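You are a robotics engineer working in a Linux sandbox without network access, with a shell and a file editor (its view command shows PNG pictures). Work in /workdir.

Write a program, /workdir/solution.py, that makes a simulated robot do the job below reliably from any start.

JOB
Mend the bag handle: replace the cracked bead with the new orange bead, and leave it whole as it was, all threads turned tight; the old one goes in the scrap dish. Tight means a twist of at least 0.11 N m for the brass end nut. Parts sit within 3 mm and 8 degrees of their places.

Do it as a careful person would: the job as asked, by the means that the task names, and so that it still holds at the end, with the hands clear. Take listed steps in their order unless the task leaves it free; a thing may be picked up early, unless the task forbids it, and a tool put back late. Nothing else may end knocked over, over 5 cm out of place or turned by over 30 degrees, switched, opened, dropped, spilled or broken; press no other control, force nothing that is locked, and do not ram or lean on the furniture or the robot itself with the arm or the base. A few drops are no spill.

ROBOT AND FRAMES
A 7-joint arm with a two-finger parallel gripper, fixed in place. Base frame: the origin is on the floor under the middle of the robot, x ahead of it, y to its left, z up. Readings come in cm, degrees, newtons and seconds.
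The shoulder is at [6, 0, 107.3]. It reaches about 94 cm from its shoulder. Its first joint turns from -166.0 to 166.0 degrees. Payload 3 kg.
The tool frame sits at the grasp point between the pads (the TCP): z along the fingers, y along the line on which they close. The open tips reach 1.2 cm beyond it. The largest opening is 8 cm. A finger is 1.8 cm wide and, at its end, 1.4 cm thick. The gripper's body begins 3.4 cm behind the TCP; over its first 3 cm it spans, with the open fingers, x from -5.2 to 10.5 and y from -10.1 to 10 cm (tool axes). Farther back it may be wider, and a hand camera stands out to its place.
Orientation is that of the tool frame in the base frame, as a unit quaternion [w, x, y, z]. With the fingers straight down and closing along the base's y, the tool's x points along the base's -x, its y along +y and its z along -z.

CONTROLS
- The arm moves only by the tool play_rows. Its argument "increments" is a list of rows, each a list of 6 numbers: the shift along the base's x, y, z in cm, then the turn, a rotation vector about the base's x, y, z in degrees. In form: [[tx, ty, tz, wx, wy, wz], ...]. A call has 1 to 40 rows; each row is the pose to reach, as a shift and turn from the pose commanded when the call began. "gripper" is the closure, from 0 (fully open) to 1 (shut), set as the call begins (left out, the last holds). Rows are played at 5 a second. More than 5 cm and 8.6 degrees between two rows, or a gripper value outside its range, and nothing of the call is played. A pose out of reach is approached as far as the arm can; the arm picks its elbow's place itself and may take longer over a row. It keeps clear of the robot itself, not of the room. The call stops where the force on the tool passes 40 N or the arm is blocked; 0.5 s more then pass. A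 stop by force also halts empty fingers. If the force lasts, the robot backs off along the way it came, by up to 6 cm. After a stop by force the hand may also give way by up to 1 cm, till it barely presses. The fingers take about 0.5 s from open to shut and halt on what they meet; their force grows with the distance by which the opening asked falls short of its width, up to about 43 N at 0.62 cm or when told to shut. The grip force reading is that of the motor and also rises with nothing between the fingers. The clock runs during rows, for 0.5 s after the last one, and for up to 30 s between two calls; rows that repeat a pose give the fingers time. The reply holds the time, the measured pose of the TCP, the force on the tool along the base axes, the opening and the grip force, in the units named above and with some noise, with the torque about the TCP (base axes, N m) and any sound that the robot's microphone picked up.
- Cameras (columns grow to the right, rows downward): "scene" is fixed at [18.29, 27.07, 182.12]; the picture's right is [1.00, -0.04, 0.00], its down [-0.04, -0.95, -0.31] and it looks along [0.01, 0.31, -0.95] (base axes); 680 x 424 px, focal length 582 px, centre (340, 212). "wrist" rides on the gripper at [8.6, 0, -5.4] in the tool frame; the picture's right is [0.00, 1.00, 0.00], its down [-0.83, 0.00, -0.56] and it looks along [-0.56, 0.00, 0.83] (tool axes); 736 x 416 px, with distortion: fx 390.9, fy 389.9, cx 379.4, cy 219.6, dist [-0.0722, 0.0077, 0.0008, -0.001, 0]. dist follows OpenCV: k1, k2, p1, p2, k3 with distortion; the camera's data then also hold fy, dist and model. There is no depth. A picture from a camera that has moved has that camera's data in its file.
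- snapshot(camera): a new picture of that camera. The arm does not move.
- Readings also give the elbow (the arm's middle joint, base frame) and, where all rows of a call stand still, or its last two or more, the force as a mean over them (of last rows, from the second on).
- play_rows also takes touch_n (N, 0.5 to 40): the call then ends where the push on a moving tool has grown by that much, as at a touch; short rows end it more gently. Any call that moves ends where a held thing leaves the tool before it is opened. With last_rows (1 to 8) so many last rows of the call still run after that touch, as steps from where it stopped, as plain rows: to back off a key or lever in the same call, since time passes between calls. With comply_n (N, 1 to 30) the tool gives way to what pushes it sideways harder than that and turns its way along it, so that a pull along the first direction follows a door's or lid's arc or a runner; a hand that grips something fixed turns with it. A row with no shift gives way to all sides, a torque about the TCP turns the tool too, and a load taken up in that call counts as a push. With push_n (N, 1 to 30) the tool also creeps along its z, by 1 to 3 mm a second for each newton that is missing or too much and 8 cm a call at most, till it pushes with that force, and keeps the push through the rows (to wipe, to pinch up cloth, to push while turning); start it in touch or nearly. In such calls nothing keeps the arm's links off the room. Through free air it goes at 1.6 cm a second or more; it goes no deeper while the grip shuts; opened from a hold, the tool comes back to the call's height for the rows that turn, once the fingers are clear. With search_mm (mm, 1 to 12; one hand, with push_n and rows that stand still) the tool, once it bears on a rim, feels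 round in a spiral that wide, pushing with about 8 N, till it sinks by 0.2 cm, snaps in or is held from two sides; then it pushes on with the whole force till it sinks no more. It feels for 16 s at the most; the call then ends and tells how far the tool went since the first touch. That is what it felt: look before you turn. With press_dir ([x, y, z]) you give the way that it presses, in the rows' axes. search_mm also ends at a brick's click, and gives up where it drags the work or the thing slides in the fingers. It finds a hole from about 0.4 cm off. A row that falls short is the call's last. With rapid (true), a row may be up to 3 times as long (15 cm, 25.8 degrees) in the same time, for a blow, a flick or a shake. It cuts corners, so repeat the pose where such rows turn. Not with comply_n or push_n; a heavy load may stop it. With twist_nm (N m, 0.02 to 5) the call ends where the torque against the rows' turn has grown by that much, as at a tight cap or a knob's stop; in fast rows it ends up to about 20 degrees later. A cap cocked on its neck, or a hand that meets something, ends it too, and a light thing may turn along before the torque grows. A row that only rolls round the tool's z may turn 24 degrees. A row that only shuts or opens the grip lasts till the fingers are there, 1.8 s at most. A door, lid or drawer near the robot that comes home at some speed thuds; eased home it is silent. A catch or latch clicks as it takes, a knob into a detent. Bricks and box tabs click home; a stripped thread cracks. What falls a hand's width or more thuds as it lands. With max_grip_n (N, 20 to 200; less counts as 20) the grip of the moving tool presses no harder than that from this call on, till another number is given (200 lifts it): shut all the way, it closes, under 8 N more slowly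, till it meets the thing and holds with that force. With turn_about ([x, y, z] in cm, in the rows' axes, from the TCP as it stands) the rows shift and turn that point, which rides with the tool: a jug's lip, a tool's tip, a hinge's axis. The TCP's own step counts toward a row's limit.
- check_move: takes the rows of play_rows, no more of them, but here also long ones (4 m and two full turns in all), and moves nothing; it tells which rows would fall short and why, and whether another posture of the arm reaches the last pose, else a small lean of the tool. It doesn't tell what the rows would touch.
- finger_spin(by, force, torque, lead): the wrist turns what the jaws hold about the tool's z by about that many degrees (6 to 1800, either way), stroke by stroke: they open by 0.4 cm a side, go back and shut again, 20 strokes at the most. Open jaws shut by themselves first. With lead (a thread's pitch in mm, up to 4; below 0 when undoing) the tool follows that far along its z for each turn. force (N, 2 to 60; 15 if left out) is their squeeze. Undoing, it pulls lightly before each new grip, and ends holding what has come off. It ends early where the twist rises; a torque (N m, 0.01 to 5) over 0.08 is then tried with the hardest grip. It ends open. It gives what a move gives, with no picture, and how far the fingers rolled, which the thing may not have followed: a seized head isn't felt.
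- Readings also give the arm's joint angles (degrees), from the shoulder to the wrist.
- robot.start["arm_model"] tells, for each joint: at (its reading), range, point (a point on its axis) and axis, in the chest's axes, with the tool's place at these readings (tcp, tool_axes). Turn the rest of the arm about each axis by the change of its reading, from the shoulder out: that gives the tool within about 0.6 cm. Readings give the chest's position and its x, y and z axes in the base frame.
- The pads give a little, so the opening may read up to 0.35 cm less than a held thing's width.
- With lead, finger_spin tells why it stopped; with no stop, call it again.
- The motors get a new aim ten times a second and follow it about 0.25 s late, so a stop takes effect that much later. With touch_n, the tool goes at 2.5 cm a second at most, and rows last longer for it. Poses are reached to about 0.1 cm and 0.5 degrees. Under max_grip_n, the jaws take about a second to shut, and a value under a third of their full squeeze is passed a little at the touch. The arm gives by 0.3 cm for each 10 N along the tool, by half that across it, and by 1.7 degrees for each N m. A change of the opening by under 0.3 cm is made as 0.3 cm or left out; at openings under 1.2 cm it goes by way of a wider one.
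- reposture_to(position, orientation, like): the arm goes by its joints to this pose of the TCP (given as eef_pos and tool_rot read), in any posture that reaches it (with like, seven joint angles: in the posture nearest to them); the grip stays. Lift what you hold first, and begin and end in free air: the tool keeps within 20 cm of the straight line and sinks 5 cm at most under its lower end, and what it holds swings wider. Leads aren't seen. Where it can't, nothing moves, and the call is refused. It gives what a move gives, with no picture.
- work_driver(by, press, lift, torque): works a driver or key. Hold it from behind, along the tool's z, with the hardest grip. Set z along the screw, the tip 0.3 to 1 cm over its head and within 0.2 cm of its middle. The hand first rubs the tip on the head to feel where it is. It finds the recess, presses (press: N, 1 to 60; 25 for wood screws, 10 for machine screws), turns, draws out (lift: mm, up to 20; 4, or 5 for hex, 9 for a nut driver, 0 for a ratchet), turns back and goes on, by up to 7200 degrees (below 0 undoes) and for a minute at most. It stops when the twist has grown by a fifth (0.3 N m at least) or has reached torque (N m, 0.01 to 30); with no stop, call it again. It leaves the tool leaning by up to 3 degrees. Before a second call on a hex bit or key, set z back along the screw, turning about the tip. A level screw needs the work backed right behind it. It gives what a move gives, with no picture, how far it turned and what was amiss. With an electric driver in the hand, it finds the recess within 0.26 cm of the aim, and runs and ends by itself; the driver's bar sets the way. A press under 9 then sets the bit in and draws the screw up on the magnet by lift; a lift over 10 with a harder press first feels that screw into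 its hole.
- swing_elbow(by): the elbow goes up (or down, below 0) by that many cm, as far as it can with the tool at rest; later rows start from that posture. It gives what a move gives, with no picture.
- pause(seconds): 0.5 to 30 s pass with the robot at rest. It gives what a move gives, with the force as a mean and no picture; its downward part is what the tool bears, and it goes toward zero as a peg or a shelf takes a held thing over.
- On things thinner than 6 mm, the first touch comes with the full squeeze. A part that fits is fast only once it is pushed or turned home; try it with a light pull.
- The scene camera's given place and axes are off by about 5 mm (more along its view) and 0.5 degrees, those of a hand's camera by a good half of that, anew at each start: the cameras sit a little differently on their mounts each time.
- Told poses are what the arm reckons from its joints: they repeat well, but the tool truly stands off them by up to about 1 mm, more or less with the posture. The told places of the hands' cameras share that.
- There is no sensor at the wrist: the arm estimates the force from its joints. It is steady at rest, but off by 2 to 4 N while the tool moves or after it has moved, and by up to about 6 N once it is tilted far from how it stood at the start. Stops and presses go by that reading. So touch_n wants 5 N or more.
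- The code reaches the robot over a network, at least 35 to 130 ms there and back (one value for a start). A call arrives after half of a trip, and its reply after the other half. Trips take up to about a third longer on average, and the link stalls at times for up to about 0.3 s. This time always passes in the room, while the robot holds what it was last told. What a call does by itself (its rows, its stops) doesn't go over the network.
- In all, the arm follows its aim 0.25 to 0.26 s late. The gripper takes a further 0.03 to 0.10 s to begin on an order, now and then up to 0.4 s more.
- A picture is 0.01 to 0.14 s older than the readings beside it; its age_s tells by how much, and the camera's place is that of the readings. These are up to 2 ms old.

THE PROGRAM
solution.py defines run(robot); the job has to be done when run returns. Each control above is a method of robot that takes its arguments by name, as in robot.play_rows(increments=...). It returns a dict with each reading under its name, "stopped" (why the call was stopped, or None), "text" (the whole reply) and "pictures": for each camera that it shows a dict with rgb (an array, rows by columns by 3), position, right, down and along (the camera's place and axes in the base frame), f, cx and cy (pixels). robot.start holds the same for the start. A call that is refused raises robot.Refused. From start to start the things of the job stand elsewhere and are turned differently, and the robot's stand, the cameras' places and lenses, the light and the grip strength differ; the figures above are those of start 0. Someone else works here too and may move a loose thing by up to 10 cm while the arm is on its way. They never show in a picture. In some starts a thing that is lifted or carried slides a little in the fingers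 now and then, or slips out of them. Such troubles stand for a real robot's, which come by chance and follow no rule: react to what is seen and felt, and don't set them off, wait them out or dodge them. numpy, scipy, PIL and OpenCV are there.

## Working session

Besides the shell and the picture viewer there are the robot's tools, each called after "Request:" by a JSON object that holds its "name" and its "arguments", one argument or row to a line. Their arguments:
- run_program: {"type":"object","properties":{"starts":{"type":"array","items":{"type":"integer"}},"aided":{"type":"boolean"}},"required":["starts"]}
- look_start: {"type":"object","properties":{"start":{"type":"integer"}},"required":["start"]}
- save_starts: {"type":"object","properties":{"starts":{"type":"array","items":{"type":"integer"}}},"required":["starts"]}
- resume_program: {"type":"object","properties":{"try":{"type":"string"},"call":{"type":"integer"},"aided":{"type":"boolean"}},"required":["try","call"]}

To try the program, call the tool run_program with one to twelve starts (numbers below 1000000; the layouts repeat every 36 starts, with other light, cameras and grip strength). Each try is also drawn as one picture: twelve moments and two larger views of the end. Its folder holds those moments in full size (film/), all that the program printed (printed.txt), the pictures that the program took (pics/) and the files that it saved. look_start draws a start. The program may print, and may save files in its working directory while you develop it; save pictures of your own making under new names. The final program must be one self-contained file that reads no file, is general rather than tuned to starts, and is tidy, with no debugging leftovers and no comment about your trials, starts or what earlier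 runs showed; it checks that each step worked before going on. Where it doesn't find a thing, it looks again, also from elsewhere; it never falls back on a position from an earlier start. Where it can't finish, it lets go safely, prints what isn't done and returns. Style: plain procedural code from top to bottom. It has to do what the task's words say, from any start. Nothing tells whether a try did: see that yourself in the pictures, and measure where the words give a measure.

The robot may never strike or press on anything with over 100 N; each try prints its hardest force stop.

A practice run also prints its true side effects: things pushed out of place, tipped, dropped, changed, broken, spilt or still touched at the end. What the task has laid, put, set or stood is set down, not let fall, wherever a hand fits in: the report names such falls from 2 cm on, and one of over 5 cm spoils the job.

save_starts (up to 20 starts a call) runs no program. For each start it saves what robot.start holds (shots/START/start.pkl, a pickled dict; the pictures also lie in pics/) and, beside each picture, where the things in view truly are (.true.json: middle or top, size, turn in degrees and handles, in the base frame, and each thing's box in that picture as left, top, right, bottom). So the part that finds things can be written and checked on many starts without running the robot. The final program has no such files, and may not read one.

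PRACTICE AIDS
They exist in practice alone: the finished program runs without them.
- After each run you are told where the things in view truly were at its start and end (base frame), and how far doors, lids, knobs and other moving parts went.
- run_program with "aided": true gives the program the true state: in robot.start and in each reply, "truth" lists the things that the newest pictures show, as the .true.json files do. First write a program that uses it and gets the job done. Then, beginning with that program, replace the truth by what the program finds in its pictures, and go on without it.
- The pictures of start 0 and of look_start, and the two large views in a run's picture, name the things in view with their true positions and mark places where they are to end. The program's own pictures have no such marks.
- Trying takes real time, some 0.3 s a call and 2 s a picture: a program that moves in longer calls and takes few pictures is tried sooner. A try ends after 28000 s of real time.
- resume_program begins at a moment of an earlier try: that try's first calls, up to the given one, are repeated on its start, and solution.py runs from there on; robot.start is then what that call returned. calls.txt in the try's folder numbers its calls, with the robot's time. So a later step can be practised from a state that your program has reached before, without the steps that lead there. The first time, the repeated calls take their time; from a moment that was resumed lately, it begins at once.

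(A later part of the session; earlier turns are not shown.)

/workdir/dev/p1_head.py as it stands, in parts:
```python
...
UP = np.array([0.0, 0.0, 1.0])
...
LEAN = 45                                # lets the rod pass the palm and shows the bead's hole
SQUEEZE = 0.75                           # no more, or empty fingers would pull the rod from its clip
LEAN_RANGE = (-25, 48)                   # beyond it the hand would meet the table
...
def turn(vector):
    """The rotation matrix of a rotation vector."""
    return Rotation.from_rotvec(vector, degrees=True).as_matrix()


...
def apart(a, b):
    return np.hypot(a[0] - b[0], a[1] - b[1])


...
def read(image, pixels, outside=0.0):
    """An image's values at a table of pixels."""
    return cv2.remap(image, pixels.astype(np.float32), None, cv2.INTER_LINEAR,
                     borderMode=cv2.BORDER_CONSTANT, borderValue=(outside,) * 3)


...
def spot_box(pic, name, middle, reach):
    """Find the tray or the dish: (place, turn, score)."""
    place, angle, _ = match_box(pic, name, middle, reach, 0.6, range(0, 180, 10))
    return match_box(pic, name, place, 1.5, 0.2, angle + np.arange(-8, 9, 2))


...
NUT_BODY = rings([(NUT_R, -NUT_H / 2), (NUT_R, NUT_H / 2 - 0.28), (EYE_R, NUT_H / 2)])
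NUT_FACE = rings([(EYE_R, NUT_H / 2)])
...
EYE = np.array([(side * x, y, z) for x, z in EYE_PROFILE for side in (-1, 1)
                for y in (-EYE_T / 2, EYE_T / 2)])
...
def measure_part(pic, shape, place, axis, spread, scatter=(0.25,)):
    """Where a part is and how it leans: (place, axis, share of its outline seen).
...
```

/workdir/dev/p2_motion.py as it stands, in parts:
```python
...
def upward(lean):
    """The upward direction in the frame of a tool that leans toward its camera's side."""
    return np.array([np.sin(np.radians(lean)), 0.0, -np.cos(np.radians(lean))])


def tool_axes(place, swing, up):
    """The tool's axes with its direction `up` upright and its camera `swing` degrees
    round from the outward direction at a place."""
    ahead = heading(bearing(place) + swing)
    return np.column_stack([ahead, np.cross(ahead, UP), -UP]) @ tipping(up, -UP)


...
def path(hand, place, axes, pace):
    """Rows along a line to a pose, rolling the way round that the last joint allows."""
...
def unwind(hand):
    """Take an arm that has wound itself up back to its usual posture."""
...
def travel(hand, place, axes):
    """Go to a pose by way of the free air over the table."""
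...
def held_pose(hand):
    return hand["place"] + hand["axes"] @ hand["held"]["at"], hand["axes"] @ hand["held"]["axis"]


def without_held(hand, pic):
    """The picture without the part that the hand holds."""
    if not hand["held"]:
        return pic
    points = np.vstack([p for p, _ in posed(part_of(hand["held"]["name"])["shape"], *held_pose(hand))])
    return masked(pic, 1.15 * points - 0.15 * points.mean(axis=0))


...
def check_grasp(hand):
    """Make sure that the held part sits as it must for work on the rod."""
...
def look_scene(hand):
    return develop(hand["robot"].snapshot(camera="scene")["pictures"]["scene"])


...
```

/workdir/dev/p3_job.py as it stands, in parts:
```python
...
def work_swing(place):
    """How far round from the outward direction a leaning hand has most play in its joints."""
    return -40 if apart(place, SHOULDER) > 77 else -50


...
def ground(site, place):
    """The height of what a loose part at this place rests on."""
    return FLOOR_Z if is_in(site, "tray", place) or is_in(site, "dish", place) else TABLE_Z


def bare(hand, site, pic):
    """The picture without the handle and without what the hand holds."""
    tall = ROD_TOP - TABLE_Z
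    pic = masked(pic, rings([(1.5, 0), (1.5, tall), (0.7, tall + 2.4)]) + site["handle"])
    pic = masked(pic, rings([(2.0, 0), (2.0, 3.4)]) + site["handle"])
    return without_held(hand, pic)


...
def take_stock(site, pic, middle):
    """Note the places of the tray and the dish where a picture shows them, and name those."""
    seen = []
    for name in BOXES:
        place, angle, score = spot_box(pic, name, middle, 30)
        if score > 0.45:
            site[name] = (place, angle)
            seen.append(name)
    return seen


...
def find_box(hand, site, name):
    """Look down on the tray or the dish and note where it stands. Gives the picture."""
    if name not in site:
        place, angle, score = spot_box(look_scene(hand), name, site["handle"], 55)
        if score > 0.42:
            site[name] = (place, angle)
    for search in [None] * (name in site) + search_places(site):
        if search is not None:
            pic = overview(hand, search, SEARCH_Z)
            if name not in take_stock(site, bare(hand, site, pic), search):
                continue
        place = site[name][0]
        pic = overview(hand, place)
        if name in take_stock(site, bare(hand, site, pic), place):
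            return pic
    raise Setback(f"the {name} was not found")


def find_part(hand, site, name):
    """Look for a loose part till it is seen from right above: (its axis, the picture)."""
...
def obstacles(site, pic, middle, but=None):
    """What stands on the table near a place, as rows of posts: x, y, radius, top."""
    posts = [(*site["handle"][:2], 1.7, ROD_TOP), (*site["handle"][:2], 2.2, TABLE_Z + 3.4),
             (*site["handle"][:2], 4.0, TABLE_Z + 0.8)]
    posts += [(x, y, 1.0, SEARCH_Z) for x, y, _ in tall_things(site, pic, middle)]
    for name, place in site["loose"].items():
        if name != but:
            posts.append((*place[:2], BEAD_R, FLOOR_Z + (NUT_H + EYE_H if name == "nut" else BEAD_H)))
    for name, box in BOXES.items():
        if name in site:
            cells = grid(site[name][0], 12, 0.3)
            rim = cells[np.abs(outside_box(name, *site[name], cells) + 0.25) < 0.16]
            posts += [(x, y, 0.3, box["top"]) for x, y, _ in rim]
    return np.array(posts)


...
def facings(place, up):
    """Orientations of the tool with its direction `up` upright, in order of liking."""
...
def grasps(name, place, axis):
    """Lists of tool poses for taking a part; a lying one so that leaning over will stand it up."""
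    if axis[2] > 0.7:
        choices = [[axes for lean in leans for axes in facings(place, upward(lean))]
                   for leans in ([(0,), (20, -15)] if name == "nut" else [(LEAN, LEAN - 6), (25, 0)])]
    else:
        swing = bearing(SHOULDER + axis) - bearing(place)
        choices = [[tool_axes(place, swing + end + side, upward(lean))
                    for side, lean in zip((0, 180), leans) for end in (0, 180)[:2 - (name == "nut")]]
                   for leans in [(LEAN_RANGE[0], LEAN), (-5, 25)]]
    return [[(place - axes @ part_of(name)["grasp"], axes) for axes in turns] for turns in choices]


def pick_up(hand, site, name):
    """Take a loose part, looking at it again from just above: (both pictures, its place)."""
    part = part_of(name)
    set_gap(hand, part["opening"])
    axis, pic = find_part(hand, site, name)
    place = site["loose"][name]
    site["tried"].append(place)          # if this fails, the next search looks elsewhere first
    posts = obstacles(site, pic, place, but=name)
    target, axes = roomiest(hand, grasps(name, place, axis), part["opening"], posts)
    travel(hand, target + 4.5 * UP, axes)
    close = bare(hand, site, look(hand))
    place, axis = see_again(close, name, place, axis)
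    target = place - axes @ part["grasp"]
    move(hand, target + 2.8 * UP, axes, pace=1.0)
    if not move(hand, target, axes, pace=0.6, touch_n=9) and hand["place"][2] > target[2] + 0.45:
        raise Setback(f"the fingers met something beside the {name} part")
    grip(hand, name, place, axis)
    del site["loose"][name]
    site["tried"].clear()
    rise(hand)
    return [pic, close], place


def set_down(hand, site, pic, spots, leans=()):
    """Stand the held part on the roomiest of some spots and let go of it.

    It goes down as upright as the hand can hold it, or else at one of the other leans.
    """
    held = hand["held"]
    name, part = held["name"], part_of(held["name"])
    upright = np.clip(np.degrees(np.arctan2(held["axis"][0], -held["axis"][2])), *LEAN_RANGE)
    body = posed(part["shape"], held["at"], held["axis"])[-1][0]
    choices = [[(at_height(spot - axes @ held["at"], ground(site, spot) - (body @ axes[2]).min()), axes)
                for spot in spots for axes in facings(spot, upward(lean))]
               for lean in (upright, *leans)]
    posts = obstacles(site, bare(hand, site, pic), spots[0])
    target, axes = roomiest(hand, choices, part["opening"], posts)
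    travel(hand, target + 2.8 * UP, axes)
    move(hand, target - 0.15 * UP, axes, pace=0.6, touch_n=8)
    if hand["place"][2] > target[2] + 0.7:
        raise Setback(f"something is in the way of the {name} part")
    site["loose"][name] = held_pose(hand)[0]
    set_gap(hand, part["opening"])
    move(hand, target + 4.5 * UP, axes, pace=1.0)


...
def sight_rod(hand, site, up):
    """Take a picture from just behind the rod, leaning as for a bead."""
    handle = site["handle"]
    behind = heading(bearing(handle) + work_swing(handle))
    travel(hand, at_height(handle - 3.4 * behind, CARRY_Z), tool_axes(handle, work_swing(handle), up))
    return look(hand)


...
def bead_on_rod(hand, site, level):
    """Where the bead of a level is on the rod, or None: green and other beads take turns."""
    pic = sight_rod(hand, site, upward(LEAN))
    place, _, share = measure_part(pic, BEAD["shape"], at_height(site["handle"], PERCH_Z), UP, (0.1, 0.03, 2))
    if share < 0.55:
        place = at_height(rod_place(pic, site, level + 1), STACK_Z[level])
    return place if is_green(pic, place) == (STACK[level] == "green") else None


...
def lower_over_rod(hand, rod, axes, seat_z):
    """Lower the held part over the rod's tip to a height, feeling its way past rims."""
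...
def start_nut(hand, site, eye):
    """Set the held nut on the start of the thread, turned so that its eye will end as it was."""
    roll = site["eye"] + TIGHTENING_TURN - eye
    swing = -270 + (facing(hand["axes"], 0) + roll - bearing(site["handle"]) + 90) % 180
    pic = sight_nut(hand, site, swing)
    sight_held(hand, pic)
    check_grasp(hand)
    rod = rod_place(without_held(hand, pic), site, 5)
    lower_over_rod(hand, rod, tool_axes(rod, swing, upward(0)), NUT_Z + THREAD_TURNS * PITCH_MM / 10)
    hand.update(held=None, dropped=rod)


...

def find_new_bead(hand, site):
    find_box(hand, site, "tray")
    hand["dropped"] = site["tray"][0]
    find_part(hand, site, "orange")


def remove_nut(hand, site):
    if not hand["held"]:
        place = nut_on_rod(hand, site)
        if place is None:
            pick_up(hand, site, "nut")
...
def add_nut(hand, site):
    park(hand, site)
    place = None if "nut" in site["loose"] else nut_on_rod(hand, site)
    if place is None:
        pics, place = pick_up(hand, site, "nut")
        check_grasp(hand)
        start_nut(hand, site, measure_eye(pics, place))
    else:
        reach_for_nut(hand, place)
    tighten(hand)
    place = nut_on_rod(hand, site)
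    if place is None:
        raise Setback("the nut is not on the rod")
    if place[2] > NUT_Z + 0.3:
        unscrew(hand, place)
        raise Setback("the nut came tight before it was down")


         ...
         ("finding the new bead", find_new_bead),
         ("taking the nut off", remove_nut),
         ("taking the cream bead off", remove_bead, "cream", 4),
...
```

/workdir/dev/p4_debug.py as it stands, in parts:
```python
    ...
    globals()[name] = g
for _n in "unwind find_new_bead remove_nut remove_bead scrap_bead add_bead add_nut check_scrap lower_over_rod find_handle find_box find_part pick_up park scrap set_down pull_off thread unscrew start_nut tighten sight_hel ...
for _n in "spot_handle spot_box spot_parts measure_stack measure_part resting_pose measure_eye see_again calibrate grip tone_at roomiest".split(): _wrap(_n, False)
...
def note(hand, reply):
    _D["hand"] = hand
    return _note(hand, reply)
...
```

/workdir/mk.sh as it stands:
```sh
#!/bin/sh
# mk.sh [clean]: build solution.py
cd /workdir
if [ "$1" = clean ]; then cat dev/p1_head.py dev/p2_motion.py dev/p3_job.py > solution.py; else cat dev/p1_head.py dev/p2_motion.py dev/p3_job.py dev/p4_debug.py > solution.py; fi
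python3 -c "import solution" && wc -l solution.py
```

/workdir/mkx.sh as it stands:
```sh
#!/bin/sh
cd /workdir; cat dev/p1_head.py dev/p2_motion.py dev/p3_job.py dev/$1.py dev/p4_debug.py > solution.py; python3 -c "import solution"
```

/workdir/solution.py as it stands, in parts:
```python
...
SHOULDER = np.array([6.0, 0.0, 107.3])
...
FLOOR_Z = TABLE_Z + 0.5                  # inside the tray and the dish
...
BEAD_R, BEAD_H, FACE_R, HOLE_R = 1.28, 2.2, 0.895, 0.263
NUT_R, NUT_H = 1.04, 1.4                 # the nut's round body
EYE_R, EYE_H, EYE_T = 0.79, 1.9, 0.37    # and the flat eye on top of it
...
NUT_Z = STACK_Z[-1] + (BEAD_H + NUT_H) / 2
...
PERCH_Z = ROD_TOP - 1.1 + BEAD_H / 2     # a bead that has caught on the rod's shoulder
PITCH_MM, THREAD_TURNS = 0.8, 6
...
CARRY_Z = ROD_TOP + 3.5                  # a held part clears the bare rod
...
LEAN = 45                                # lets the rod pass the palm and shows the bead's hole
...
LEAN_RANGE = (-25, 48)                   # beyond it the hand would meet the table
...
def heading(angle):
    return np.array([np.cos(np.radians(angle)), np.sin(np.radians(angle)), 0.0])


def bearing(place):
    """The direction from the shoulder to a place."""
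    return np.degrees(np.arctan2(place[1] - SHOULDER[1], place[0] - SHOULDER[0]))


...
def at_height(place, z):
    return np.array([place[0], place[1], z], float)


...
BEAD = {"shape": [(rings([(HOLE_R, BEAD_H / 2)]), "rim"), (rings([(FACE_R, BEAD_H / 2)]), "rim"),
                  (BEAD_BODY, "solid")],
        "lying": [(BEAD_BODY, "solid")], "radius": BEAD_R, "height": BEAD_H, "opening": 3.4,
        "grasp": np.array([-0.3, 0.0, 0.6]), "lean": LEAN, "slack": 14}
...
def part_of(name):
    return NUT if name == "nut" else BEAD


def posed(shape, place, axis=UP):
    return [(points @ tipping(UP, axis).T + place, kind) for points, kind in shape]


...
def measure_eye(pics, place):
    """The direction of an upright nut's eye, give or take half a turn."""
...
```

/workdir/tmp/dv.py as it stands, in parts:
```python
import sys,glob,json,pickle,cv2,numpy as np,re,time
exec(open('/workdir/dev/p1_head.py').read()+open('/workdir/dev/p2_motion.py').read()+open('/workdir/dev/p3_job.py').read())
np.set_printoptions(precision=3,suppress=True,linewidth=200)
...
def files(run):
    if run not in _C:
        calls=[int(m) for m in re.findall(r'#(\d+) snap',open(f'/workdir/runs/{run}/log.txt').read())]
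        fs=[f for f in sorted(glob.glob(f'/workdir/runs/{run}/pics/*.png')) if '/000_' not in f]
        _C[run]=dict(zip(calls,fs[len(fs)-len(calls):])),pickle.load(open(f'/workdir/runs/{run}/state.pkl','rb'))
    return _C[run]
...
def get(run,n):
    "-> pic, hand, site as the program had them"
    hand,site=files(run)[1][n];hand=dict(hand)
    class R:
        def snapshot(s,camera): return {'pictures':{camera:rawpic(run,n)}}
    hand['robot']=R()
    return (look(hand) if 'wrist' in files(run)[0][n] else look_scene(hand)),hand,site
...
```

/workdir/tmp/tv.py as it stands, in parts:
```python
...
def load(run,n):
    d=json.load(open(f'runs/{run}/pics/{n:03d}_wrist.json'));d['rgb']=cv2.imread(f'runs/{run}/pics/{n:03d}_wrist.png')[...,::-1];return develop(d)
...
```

```bash
cd /workdir; cat > tmp/bx.py <<'E'
import sys; sys.path.insert(0,'/workdir/tmp')
from dv import *
import os,collections
D=collections.defaultdict(list)
for d in sorted(glob.glob('/workdir/runs/0[23]*')):
    run=os.path.basename(d)
    if run<'027' or not os.path.exists(d+'/log.txt'): continue
    st=files(run)[1]; T={}
    for k,v in st.items():
        if k<0 and v:
            for t in v:
                if 'centre' in t:
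                    if 'tray' in t['name']: T.setdefault('tray',[]).append(t['centre'])
                    if 'dish' in t['name']: T.setdefault('dish',[]).append(t['centre'])
    cam=None
    for l in open(d+'/log.txt'):
        m=re.search(r'#(\d+) snap (\w+)',l)
        if m: n,cam=int(m.group(1)),m.group(2)
        if '= spot_box' in l:
            name=l.split()[2]; v=[float(x) for x in re.findall(r'-?\d+\.?\d*',l.split('->')[1])]
            q=[float(x) for x in re.findall(r'-?\d+\.?\d*',l.split('->')[0])]
            if name not in T: continue
            e=min(apart(v,c) for c in T[name])
            D[name,cam,'true' if e<1.5 else 'near' if e<8 else 'false','aimed' if apart(q,v)<3 else 'other'].append((v[4],run,n,round(e,1)))
for k,v in sorted(D.items()):
    v.sort(); print(k,len(v),np.percentile([x[0] for x in v],[0,5,50,95,100]).round(2), v[-3:] if k[2]!='true' else v[:2])
E
python3 tmp/bx.py
```

```text
('dish', 'scene', 'false', 'other') 3 [0.24 0.24 0.24 0.25 0.25] [(0.24, '027_start19', 99, np.float64(29.9)), (0.24, '028_start34', 90, np.float64(23.4)), (0.25, '031_start23', 95, np.float64(23.2))]
('dish', 'scene', 'near', 'other') 1 [0.77 0.77 0.77 0.77 0.77] [(0.77, '030_start21', 89, np.float64(1.6))]
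('dish', 'scene', 'true', 'other') 2 [0.4  0.41 0.48 0.55 0.56] [(0.4, '030_start59', 95, np.float64(1.0)), (0.56, '031_start26', 90, np.float64(1.5))]
('dish', 'wrist', 'false', 'aimed') 19 [0.25 0.25 0.26 0.26 0.26] [(0.26, '030_start21', 104, np.float64(23.6)), (0.26, '030_start59', 22, np.float64(23.2)), (0.26, '031_start23', 22, np.float64(23.1))]
('dish', 'wrist', 'false', 'other') 34 [0.19 0.19 0.25 0.26 0.26] [(0.26, '030_start21', 148, np.float64(18.2)), (0.26, '031_start26', 18, np.float64(16.7)), (0.26, '031_start26', 148, np.float64(16.4))]
('dish', 'wrist', 'near', 'other') 11 [0.21 0.22 0.22 0.32 0.34] [(0.3, '031_start26', 74, np.float64(1.6)), (0.31, '031_start26', 20, np.float64(1.6)), (0.34, '030_start59', 42, np.float64(1.6))]
('dish', 'wrist', 'true', 'aimed') 92 [0.71 0.77 0.83 0.87 0.88] [(0.71, '028_start15', 117, np.float64(0.2)), (0.71, '028_start15', 282, np.float64(0.2))]
('dish', 'wrist', 'true', 'other') 282 [0.28 0.31 0.62 0.8  0.84] [(0.28, '027_start28', 150, np.float64(0.3)), (0.28, '031_start23', 42, np.float64(1.3))]
('tray', 'scene', 'false', 'other') 1 [0.37 0.37 0.37 0.37 0.37] [(0.37, '027_start28', 15, np.float64(20.8))]
('tray', 'scene', 'near', 'other') 7 [0.72 0.74 0.81 0.86 0.87] [(0.81, '030_start20', 15, np.float64(1.5)), (0.85, '031_start24', 15, np.float64(2.2)), (0.87, '031_start26', 15, np.float64(1.5))]
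('tray', 'scene', 'true', 'other') 24 [0.6  0.71 0.86 0.89 0.9 ] [(0.6, '030_start59', 15, np.float64(0.8)), (0.7, '028_start27', 15, np.float64(1.0))]
('tray', 'wrist', 'false', 'other') 59 [0.2  0.21 0.31 0.44 0.48] [(0.47, '027_start19', 125, np.float64(35.2)), (0.47, '027_start19', 234, np.float64(35.2)), (0.48, '027_start19', 108, np.float64(35.2))]
('tray', 'wrist', 'near', 'other') 2 [0.28 0.28 0.3  0.31 0.31] [(0.28, '031_start23', 211, np.float64(3.5)), (0.31, '031_start17', 178, np.float64(3.4))]
('tray', 'wrist', 'true', 'aimed') 205 [0.66 0.75 0.83 0.92 0.93] [(0.66, '031_start26', 39, np.float64(0.1)), (0.67, '029_start20', 79, np.float64(0.1))]
('tray', 'wrist', 'true', 'other') 172 [0.22 0.59 0.78 0.92 0.93] [(0.22, '030_start38', 128, np.float64(1.1)), (0.25, '027_start5', 197, np.float64(0.2))]
```

```bash
cd /workdir; python3 - <<'E'
p='/workdir/dev/p3_job.py'; s=open(p).read()
def rep(a,b):
    global s
    assert s.count(a)==1,a
    s=s.replace(a,b)
rep('if score > 0.45:\n            site[name]','if score > 0.55:\n            site[name]')
rep('''    if name not in site:
        place, angle, score = spot_box(look_scene(hand), name, site["handle"], 55)
        if score > 0.42:
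            site[name] = (place, angle)
''','')
rep('''def find_new_bead(hand, site):
    find_box(hand, site, "tray")
    hand["dropped"] = site["tray"][0]
    find_part(hand, site, "orange")
''','''def find_new_bead(hand, site):
    find_box(hand, site, "tray")
    hand["dropped"] = site["tray"][0]
    find_part(hand, site, "orange")


def find_dish(hand, site):
    if "dish" not in site:
        find_box(hand, site, "dish")
''')
rep('''         ("taking the nut off", remove_nut),''','''         ("finding the scrap dish", find_dish),
         ("taking the nut off", remove_nut),''')
open(p,'w').write(s)
p='/workdir/dev/p4_debug.py'; s=open(p).read()
s=s.replace('find_new_bead remove_nut','find_new_bead find_dish remove_nut')
open(p,'w').write(s)
E
python3 - <<'E'
import pickle,numpy as np,json,glob
for s in range(36):
    T={}
    for f in glob.glob(f'/workdir/shots/{s}/pics/*.true.json'):
        d=json.load(open(f)); d=d if isinstance(d,list) else d.get('things',d)
        for t in d:
            T[t['name']]=t.get('centre',t.get('top'))
    g=lambda k:[v for n,v in T.items() if k in n and v]
    pol=lambda v:'%3.0f/%3.0f'%(np.degrees(np.arctan2(v[0][1],v[0][0]-6)),np.hypot(v[0][1],v[0][0]-6)) if v else '   -   '
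    print(s,'H',pol(g('cracked')),'T',pol(g('tray')),'D',pol(g('dish')),'L',pol(g('leaflet')),end=' | ' if s%3!=2 else '\n')
E
```

```text
0 H  62/ 74 T    -    D  89/ 73 L    -    | 1 H  64/ 67 T  88/ 53 D  82/ 66 L    -    | 2 H  64/ 67 T  88/ 53 D  67/ 54 L    -   
3 H  60/ 69 T  83/ 53 D  89/ 68 L    -    | 4 H  18/ 57 T  47/ 43 D  52/ 59 L  54/ 81 | 5 H  54/ 68 T  76/ 49 D  64/ 63 L    -   
6 H  66/ 71 T  89/ 58 D  93/ 73 L    -    | 7 H  66/ 71 T    -    D  93/ 73 L    -    | 8 H  59/ 76 T  79/ 59 D  85/ 73 L    -   
9 H  59/ 76 T  79/ 59 D  85/ 73 L    -    | 10 H  66/ 71 T    -    D  93/ 73 L    -    | 11 H  66/ 71 T    -    D  73/ 64 L    -   
12 H  62/ 74 T  84/ 58 D  70/ 78 L    -    | 13 H  57/ 72 T  78/ 54 D  84/ 68 L    -    | 14 H  66/ 71 T    -    D  93/ 73 L    -   
15 H  57/ 72 T  78/ 54 D  58/ 57 L    -    | 16 H  62/ 74 T    -    D  89/ 73 L    -    | 17 H  62/ 74 T  84/ 58 D  89/ 73 L    -   
18 H  64/ 67 T  88/ 53 D  93/ 68 L    -    | 19 H  56/ 79 T    -    D  63/ 82 L    -    | 20 H  58/ 65 T    -    D  89/ 63 L    -   
21 H  66/ 71 T  89/ 58 D  78/ 74 L    -    | 22 H  64/ 78 T    -    D  70/ 68 L    -    | 23 H  59/ 76 T  79/ 59 D  63/ 66 L    -   
24 H  51/ 71 T    -    D  80/ 64 L    -    | 25 H  59/ 76 T  79/ 59 D  85/ 73 L    -    | 26 H  66/ 71 T    -    D  76/ 71 L    -   
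27 H  53/ 75 T    -    D  63/ 75 L    -    | 28 H  20/ 62 T  47/ 48 D  30/ 64 L    -    | 29 H  61/ 80 T  80/ 64 D  69/ 79 L    -   
30 H  53/ 75 T    -    D  80/ 68 L    -    | 31 H  53/ 75 T  73/ 55 D  80/ 68 L    -    | 32 H  60/ 69 T  83/ 53 D  89/ 68 L    -   
33 H  57/ 72 T    -    D  84/ 68 L    -    | 34 H  57/ 72 T    -    D  62/ 62 L    -    | 35 H  22/ 66 T  47/ 53 D  51/ 69 L    -   
```

```bash
cd /workdir; cat > dev/e9.py <<'E'


def run(robot):
    hand = {"robot": robot, "held": None, "mount": np.zeros(6), "table": None}
    note(hand, robot.start)
    print(hand["place"], hand["joints"])
    p = np.array([11.8, 48.6, 100.0])
    for like, swing, lean in (([148, 25, -69, 125, -150, -21, 1], -50, 45), ([148, 25, -90, 125, -150, -21, 1], 0, 45)):
        x, y, z, w = Rotation.from_matrix(tool_axes(p, swing, upward(lean))).as_quat()
        try:
            note(hand, robot.reposture_to(position=list(p), orientation=[w, x, y, z], like=like))
        except robot.Refused as e:
            print("refused", e); continue
        print("wound", hand["place"], hand["joints"])
        unwind(hand)
        print("unwound", hand["place"], hand["joints"])
    unwind(hand)
E
./mkx.sh e9
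```

```text
(no output)
```

Request:
{"name": "run_program", "arguments": {
  "starts": [20],
  "aided": true
}}

```text
start 20: the program ran to its end; ended at 12 s after 4 calls; force stops 0; side effects: none; picture: runs/032_start20/film.png
truly, at the start (base frame, cm): cream bead middle [40.5, 55.0, 78.3], turned 0.0 degrees; green bead middle [40.5, 55.0, 80.5], turned 0.0 degrees; orange bead middle [8.0, 48.5, 75.6], turned 0.0 degrees; green bead middle [40.5, 55.0, 84.9], turned 0.0 degrees; cream bead middle [40.5, 55.0, 87.1], turned 0.0 degrees; handle rod middle [40.5, 55.0, 81.7], turned 0.0 degrees; brass end nut middle [40.5, 55.0, 89.8], turned 0.0 degrees; cracked bead middle [40.5, 55.0, 82.7], turned 0.0 degrees; scrap dish top [7.5, 62.5, 74.5], turned 0.0 degrees
truly, at the end (base frame, cm): cream bead middle [40.5, 55.0, 78.3], turned 0.0 degrees; green bead middle [40.5, 55.0, 80.5], turned 0.0 degrees; orange bead middle [8.0, 48.5, 75.6], turned 0.0 degrees; green bead middle [40.5, 55.0, 84.9], turned 0.0 degrees; cream bead middle [40.5, 55.0, 87.1], turned 0.0 degrees; handle rod middle [40.5, 55.0, 81.7], turned 0.0 degrees; brass end nut middle [40.5, 55.0, 89.8], turned 0.0 degrees; cracked bead middle [40.5, 55.0, 82.7], turned 0.0 degrees; scrap dish top [7.5, 62.5, 74.5], turned 0.0 degrees; bead tray middle [12.5, 47.5, 74.5], turned 0.0 degrees; scrap dish middle [7.5, 62.5, 75.3], turned 0.0 degrees
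[ 40.54  27.52 107.37] [37.7, -18.3, 0.7, 137.9, 0.3, 60.4, 38.3]
wound [11.86 48.57 99.98] [40.9, -14.0, 47.4, 147.6, -62.6, 29.6, -70.5]
unwound [11.86 48.57 99.98] [40.9, -14.0, 47.4, 147.6, -62.6, 29.6, -70.5]
wound [11.85 48.62 99.98] [134.4, -10.2, -60.5, 140.5, -134.0, -0.1, -58.7]
unwound [ 11.94  49.66 110.02] [82.7, -9.3, 0.5, 124.8, -0.1, 64.7, 0.1]
```

```bash
cd /workdir; cat > tmp/eye5.py <<'E'
import sys; sys.path.insert(0,'/workdir/tmp')
from dv import *
import os, multiprocessing as mp
cv2.setNumThreads(1)
A=[]
for d in sorted(glob.glob('/workdir/runs/0[23]*')):
    run=os.path.basename(d)
    if run<'028' or run[:3]=='032': continue
    snaps=[]; st=files(run)[1]
    for l in open(d+'/log.txt'):
        m=re.search(r'#(\d+) snap wrist',l)
        if m: snaps.append(int(m.group(1)))
        if '= measure_eye' in l and snaps[-1]>30:
            v=[float(x) for x in re.findall(r'-?\d+\.?\d*',l.split(']',1)[1])]
            t=[t for t in st[-snaps[-1]] if 'nut' in t['name']]
            if t: A.append((run,snaps[-2:],np.array(v[-4:-1]),v[-1],t[0]['yaw']))
def job(a):
    run,ns,place,got,true=a; C=[]
    for n in ns:
        pic,hand,site=get(run,n); pic=bare(hand,site,pic)
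        C.append([measure_part(pic,[(EYE @ turn(UP * an).T, "solid"), (NUT_FACE, "rim"), (NUT_BODY, "solid")],place,UP,(0.1,0.03,0.1),())[2] for an in range(0,180,3)])
    return np.array(C)
with mp.Pool(2) as P: C=P.map(job,A)
pickle.dump((A,C),open('/workdir/tmp/eye5.pkl','wb'))
w=lambda a:(a+90)%180-90
for a,c in zip(A,C):
    print(a[0],a[1],'true',a[4]%180,'err %.0f'%w(a[3]-a[4]),'| per pic',[int(w(3*x.argmax()-a[4])) for x in c],c.max(1).round(2),np.median(c,1).round(2))
E
time OMP_NUM_THREADS=1 OPENBLAS_NUM_THREADS=1 python3 tmp/eye5.py
```

```text
028_start13 [169, 174] true 156.0 err 1 | per pic [3, 0] [0.63 0.8 ] [0.5  0.56]
028_start15 [253, 258] true 103.0 err -0 | per pic [-16, -1] [0.62 0.62] [0.49 0.49]
028_start27 [171, 176] true 151.0 err -3 | per pic [-1, -7] [0.63 0.77] [0.56 0.53]
028_start29 [185, 190] true 158.0 err 0 | per pic [-2, 4] [0.55 0.8 ] [0.46 0.56]
028_start31 [173, 178] true 150.0 err 1 | per pic [6, 3] [0.65 0.82] [0.53 0.55]
028_start34 [173, 178] true 126.0 err 0 | per pic [6, 0] [0.6 0.7] [0.53 0.44]
030_start20 [170, 175] true 167.0 err 0 | per pic [1, -5] [0.7  0.78] [0.59 0.54]
030_start21 [170, 175] true 76.0 err 13 | per pic [32, -1] [0.58 0.77] [0.48 0.54]
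030_start36 [227, 232] true 161.0 err -1 | per pic [-5, -2] [0.66 0.81] [0.57 0.58]
030_start38 [213, 218] true 38.0 err 0 | per pic [-2, -2] [0.74 0.83] [0.67 0.58]
031_start16 [197, 202] true 60.0 err 0 | per pic [-3, 0] [0.52 0.79] [0.45 0.53]
031_start17 [201, 206] true 11.0 err -0 | per pic [1, -2] [0.5  0.68] [0.42 0.52]
031_start23 [174, 179] true 157.0 err 0 | per pic [2, 2] [0.58 0.76] [0.5  0.56]
031_start24 [190, 195] true 149.0 err 1 | per pic [22, 1] [0.61 0.77] [0.55 0.56]
031_start25 [176, 181] true 157.0 err 0 | per pic [5, 2] [0.57 0.76] [0.46 0.56]
031_start25 [193, 198] true 171.0 err -0 | per pic [48, 0] [0.47 0.72] [0.4 0.5]
031_start26 [169, 174] true 15.0 err 0 | per pic [-27, 0] [0.62 0.75] [0.53 0.48]
031_start30 [233, 238] true 151.0 err 0 | per pic [2, 2] [0.6  0.73] [0.46 0.5 ]
031_start32 [179, 184] true 160.0 err 1 | per pic [14, -1] [0.71 0.81] [0.62 0.56]
real	0m19.133s
user	0m35.344s
sys	0m0.222s
```

```bash
cd /workdir; python3 - <<'E'
import pickle,numpy as np
A,C=pickle.load(open('tmp/eye5.pkl','rb'))
w=lambda a:(a+90)%180-90
for label,f,p in [('sum',lambda c:c.sum(0),30),('close',lambda c:c[1],30),('close15',lambda c:c[1],15),('sq',lambda c:(c**2).sum(0),15),('cube',lambda c:(c**3).sum(0),10),('p4',lambda c:(c**4).sum(0),6)]:
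    E=[]
    for a,c in zip(A,C):
        s=f(c); i=3*s[::3].argmax(); k=i+np.arange(-4,5); v=s[k%60]
        E.append(w(3*np.average(k,weights=(v/v.max())**p)-a[4]))
    print(label,np.round(E).astype(int),np.std(E).round(1))
a,c=[(a,c) for a,c in zip(A,C) if a[0]=='030_start21'][0]; print(c[:,18:40].round(2))
E
```

```text
sum [ 1  2 -3  0  1  0 -2 13 -1  0  0  0  0  2 -1  0  1  1  0] 3.0
close [ 0  0 -4  2  1 -1 -3 -1 -1  1  0 -2  0  0 -1  0  1  1 -1] 1.3
close15 [-1  1 -4  2  0 -1 -3  1 -1  1  1 -2 -1  0 -2  0  1  0  0] 1.6
sq [ 0  2 -3  1  1  0 -2 12 -1  0  0  0  0  1 -1  0  1  1  0] 3.0
cube [ 0  2 -3  1  1  0 -2 12 -1  0  0  0  0  1 -1  0  1  1  0] 2.9
p4 [ 0  2 -4  1  1  0 -2 12 -1  0  0 -1  0  1 -1  0  1  1  0] 3.0
[[0.43 0.44 0.43 0.43 0.45 0.49 0.53 0.54 0.55 0.51 0.52 0.54 0.57 0.57
  0.55 0.57 0.55 0.55 0.58 0.56 0.54 0.55]
 [0.56 0.55 0.57 0.59 0.6  0.64 0.65 0.77 0.63 0.65 0.65 0.65 0.63 0.63
  0.61 0.58 0.59 0.57 0.54 0.57 0.55 0.54]]
```

```bash
cd /workdir; python3 - <<'E'
def edit(p,pairs):
    s=open(p).read()
    for a,b in pairs:
        assert s.count(a)==1,a
        s=s.replace(a,b)
    open(p,'w').write(s)
edit('/workdir/dev/p3_job.py',[
('looking at it again from just above: (both pictures, its place)."""','looking at it again from just above: (that picture, its place)."""'),
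('return [pic, close], place','return close, place'),
('''        pics, place = pick_up(hand, site, "nut")
        check_grasp(hand)
        start_nut(hand, site, measure_eye(pics, place))''','''        pic, place = pick_up(hand, site, "nut")
        check_grasp(hand)
        start_nut(hand, site, measure_eye([pic], place))'''),
('''        if name != but:
            posts.append((*place[:2], BEAD_R, FLOOR_Z + (NUT_H + EYE_H if name == "nut" else BEAD_H)))
''','''        if name != but:
            height = NUT_H + EYE_H if name == "nut" else BEAD_H
            posts.append((*place[:2], BEAD_R, FLOOR_Z + height))
'''),
('''        choices = [[axes for lean in leans for axes in facings(place, upward(lean))]
                   for leans in ([(0,), (20, -15)] if name == "nut" else [(LEAN, LEAN - 6), (25, 0)])]
    else:
        swing = bearing(SHOULDER + axis) - bearing(place)
        choices = [[tool_axes(place, swing + end + side, upward(lean))
                    for side, lean in zip((0, 180), leans) for end in (0, 180)[:2 - (name == "nut")]]
                   for leans in [(LEAN_RANGE[0], LEAN), (-5, 25)]]
''','''        tiers = [(0,), (20, -15)] if name == "nut" else [(LEAN, LEAN - 6), (25, 0)]
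        choices = [[axes for lean in leans for axes in facings(place, upward(lean))]
                   for leans in tiers]
    else:
        swing = bearing(SHOULDER + axis) - bearing(place)
        ends = (0,) if name == "nut" else (0, 180)
        choices = [[tool_axes(place, swing + end + side, upward(lean))
                    for side, lean in zip((0, 180), leans) for end in ends]
                   for leans in [(LEAN_RANGE[0], LEAN), (-5, 25)]]
'''),
('''    body = posed(part["shape"], held["at"], held["axis"])[-1][0]
    choices = [[(at_height(spot - axes @ held["at"], ground(site, spot) - (body @ axes[2]).min()), axes)
                for spot in spots for axes in facings(spot, upward(lean))]
               for lean in (upright, *leans)]
''','''    body = posed(part["shape"], held["at"], held["axis"])[-1][0]

    def landing(spot, axes):
        z = ground(site, spot) - (body @ axes[2]).min()
        return at_height(spot - axes @ held["at"], z), axes

    choices = [[landing(spot, axes) for spot in spots for axes in facings(spot, upward(lean))]
               for lean in (upright, *leans)]
'''),
('''    handle = site["handle"]
    behind = heading(bearing(handle) + work_swing(handle))
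    travel(hand, at_height(handle - 3.4 * behind, CARRY_Z), tool_axes(handle, work_swing(handle), up))
''','''    handle, swing = site["handle"], work_swing(site["handle"])
    behind = handle - 3.4 * heading(bearing(handle) + swing)
    travel(hand, at_height(behind, CARRY_Z), tool_axes(handle, swing, up))
'''),
('''    place, _, share = measure_part(pic, BEAD["shape"], at_height(site["handle"], PERCH_Z), UP, (0.1, 0.03, 2))
''','''    perch = at_height(site["handle"], PERCH_Z)
    place, _, share = measure_part(pic, BEAD["shape"], perch, UP, (0.1, 0.03, 2))
'''),
('''    lower_over_rod(hand, rod, tool_axes(rod, swing, upward(0)), NUT_Z + THREAD_TURNS * PITCH_MM / 10)
''','''    thread_start = NUT_Z + THREAD_TURNS * PITCH_MM / 10
    lower_over_rod(hand, rod, tool_axes(rod, swing, upward(0)), thread_start)
'''),
])
edit('/workdir/dev/p2_motion.py',[
('''"""The upward direction in the frame of a tool that leans toward its camera's side."""''','''"""The upward direction, seen from a tool whose fingers lean out toward its camera's side."""'''),
('''    points = np.vstack([p for p, _ in posed(part_of(hand["held"]["name"])["shape"], *held_pose(hand))])
''','''    shape = posed(part_of(hand["held"]["name"])["shape"], *held_pose(hand))
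    points = np.vstack([outline for outline, _ in shape])
'''),
])
E
./mk.sh clean; awk 'length>100{print FILENAME": "FNR": "length}' solution.py; python3 -m pyflakes solution.py 2>&1 | head
```

```text
1281 solution.py
solution.py: 37: 101
python3.13: No module named pyflakes
```

```bash
cd /workdir; sed -i 's|SQUEEZE = 0.75                           # no more, or empty fingers would pull the rod from its clip|SQUEEZE = 0.75                           # empty fingers shut further would catch the rod|' dev/p1_head.py; ./mk.sh clean; awk 'length>100{print FILENAME": "FNR": "length}' solution.py; python3 - <<'E'
import ast,re
src=open('/workdir/solution.py').read(); t=ast.parse(src)
names=[n.name for n in t.body if isinstance(n,(ast.FunctionDef,ast.ClassDef))]+[x.id for n in t.body if isinstance(n,ast.Assign) for tg in n.targets for x in ast.walk(tg) if isinstance(x,ast.Name)]
print('unused:',[n for n in names if len(re.findall(r'\b'+n+r'\b',src))<2])
E
cp solution.py dev/clean_a.py
```

```text
1281 solution.py
unused: ['run']
```

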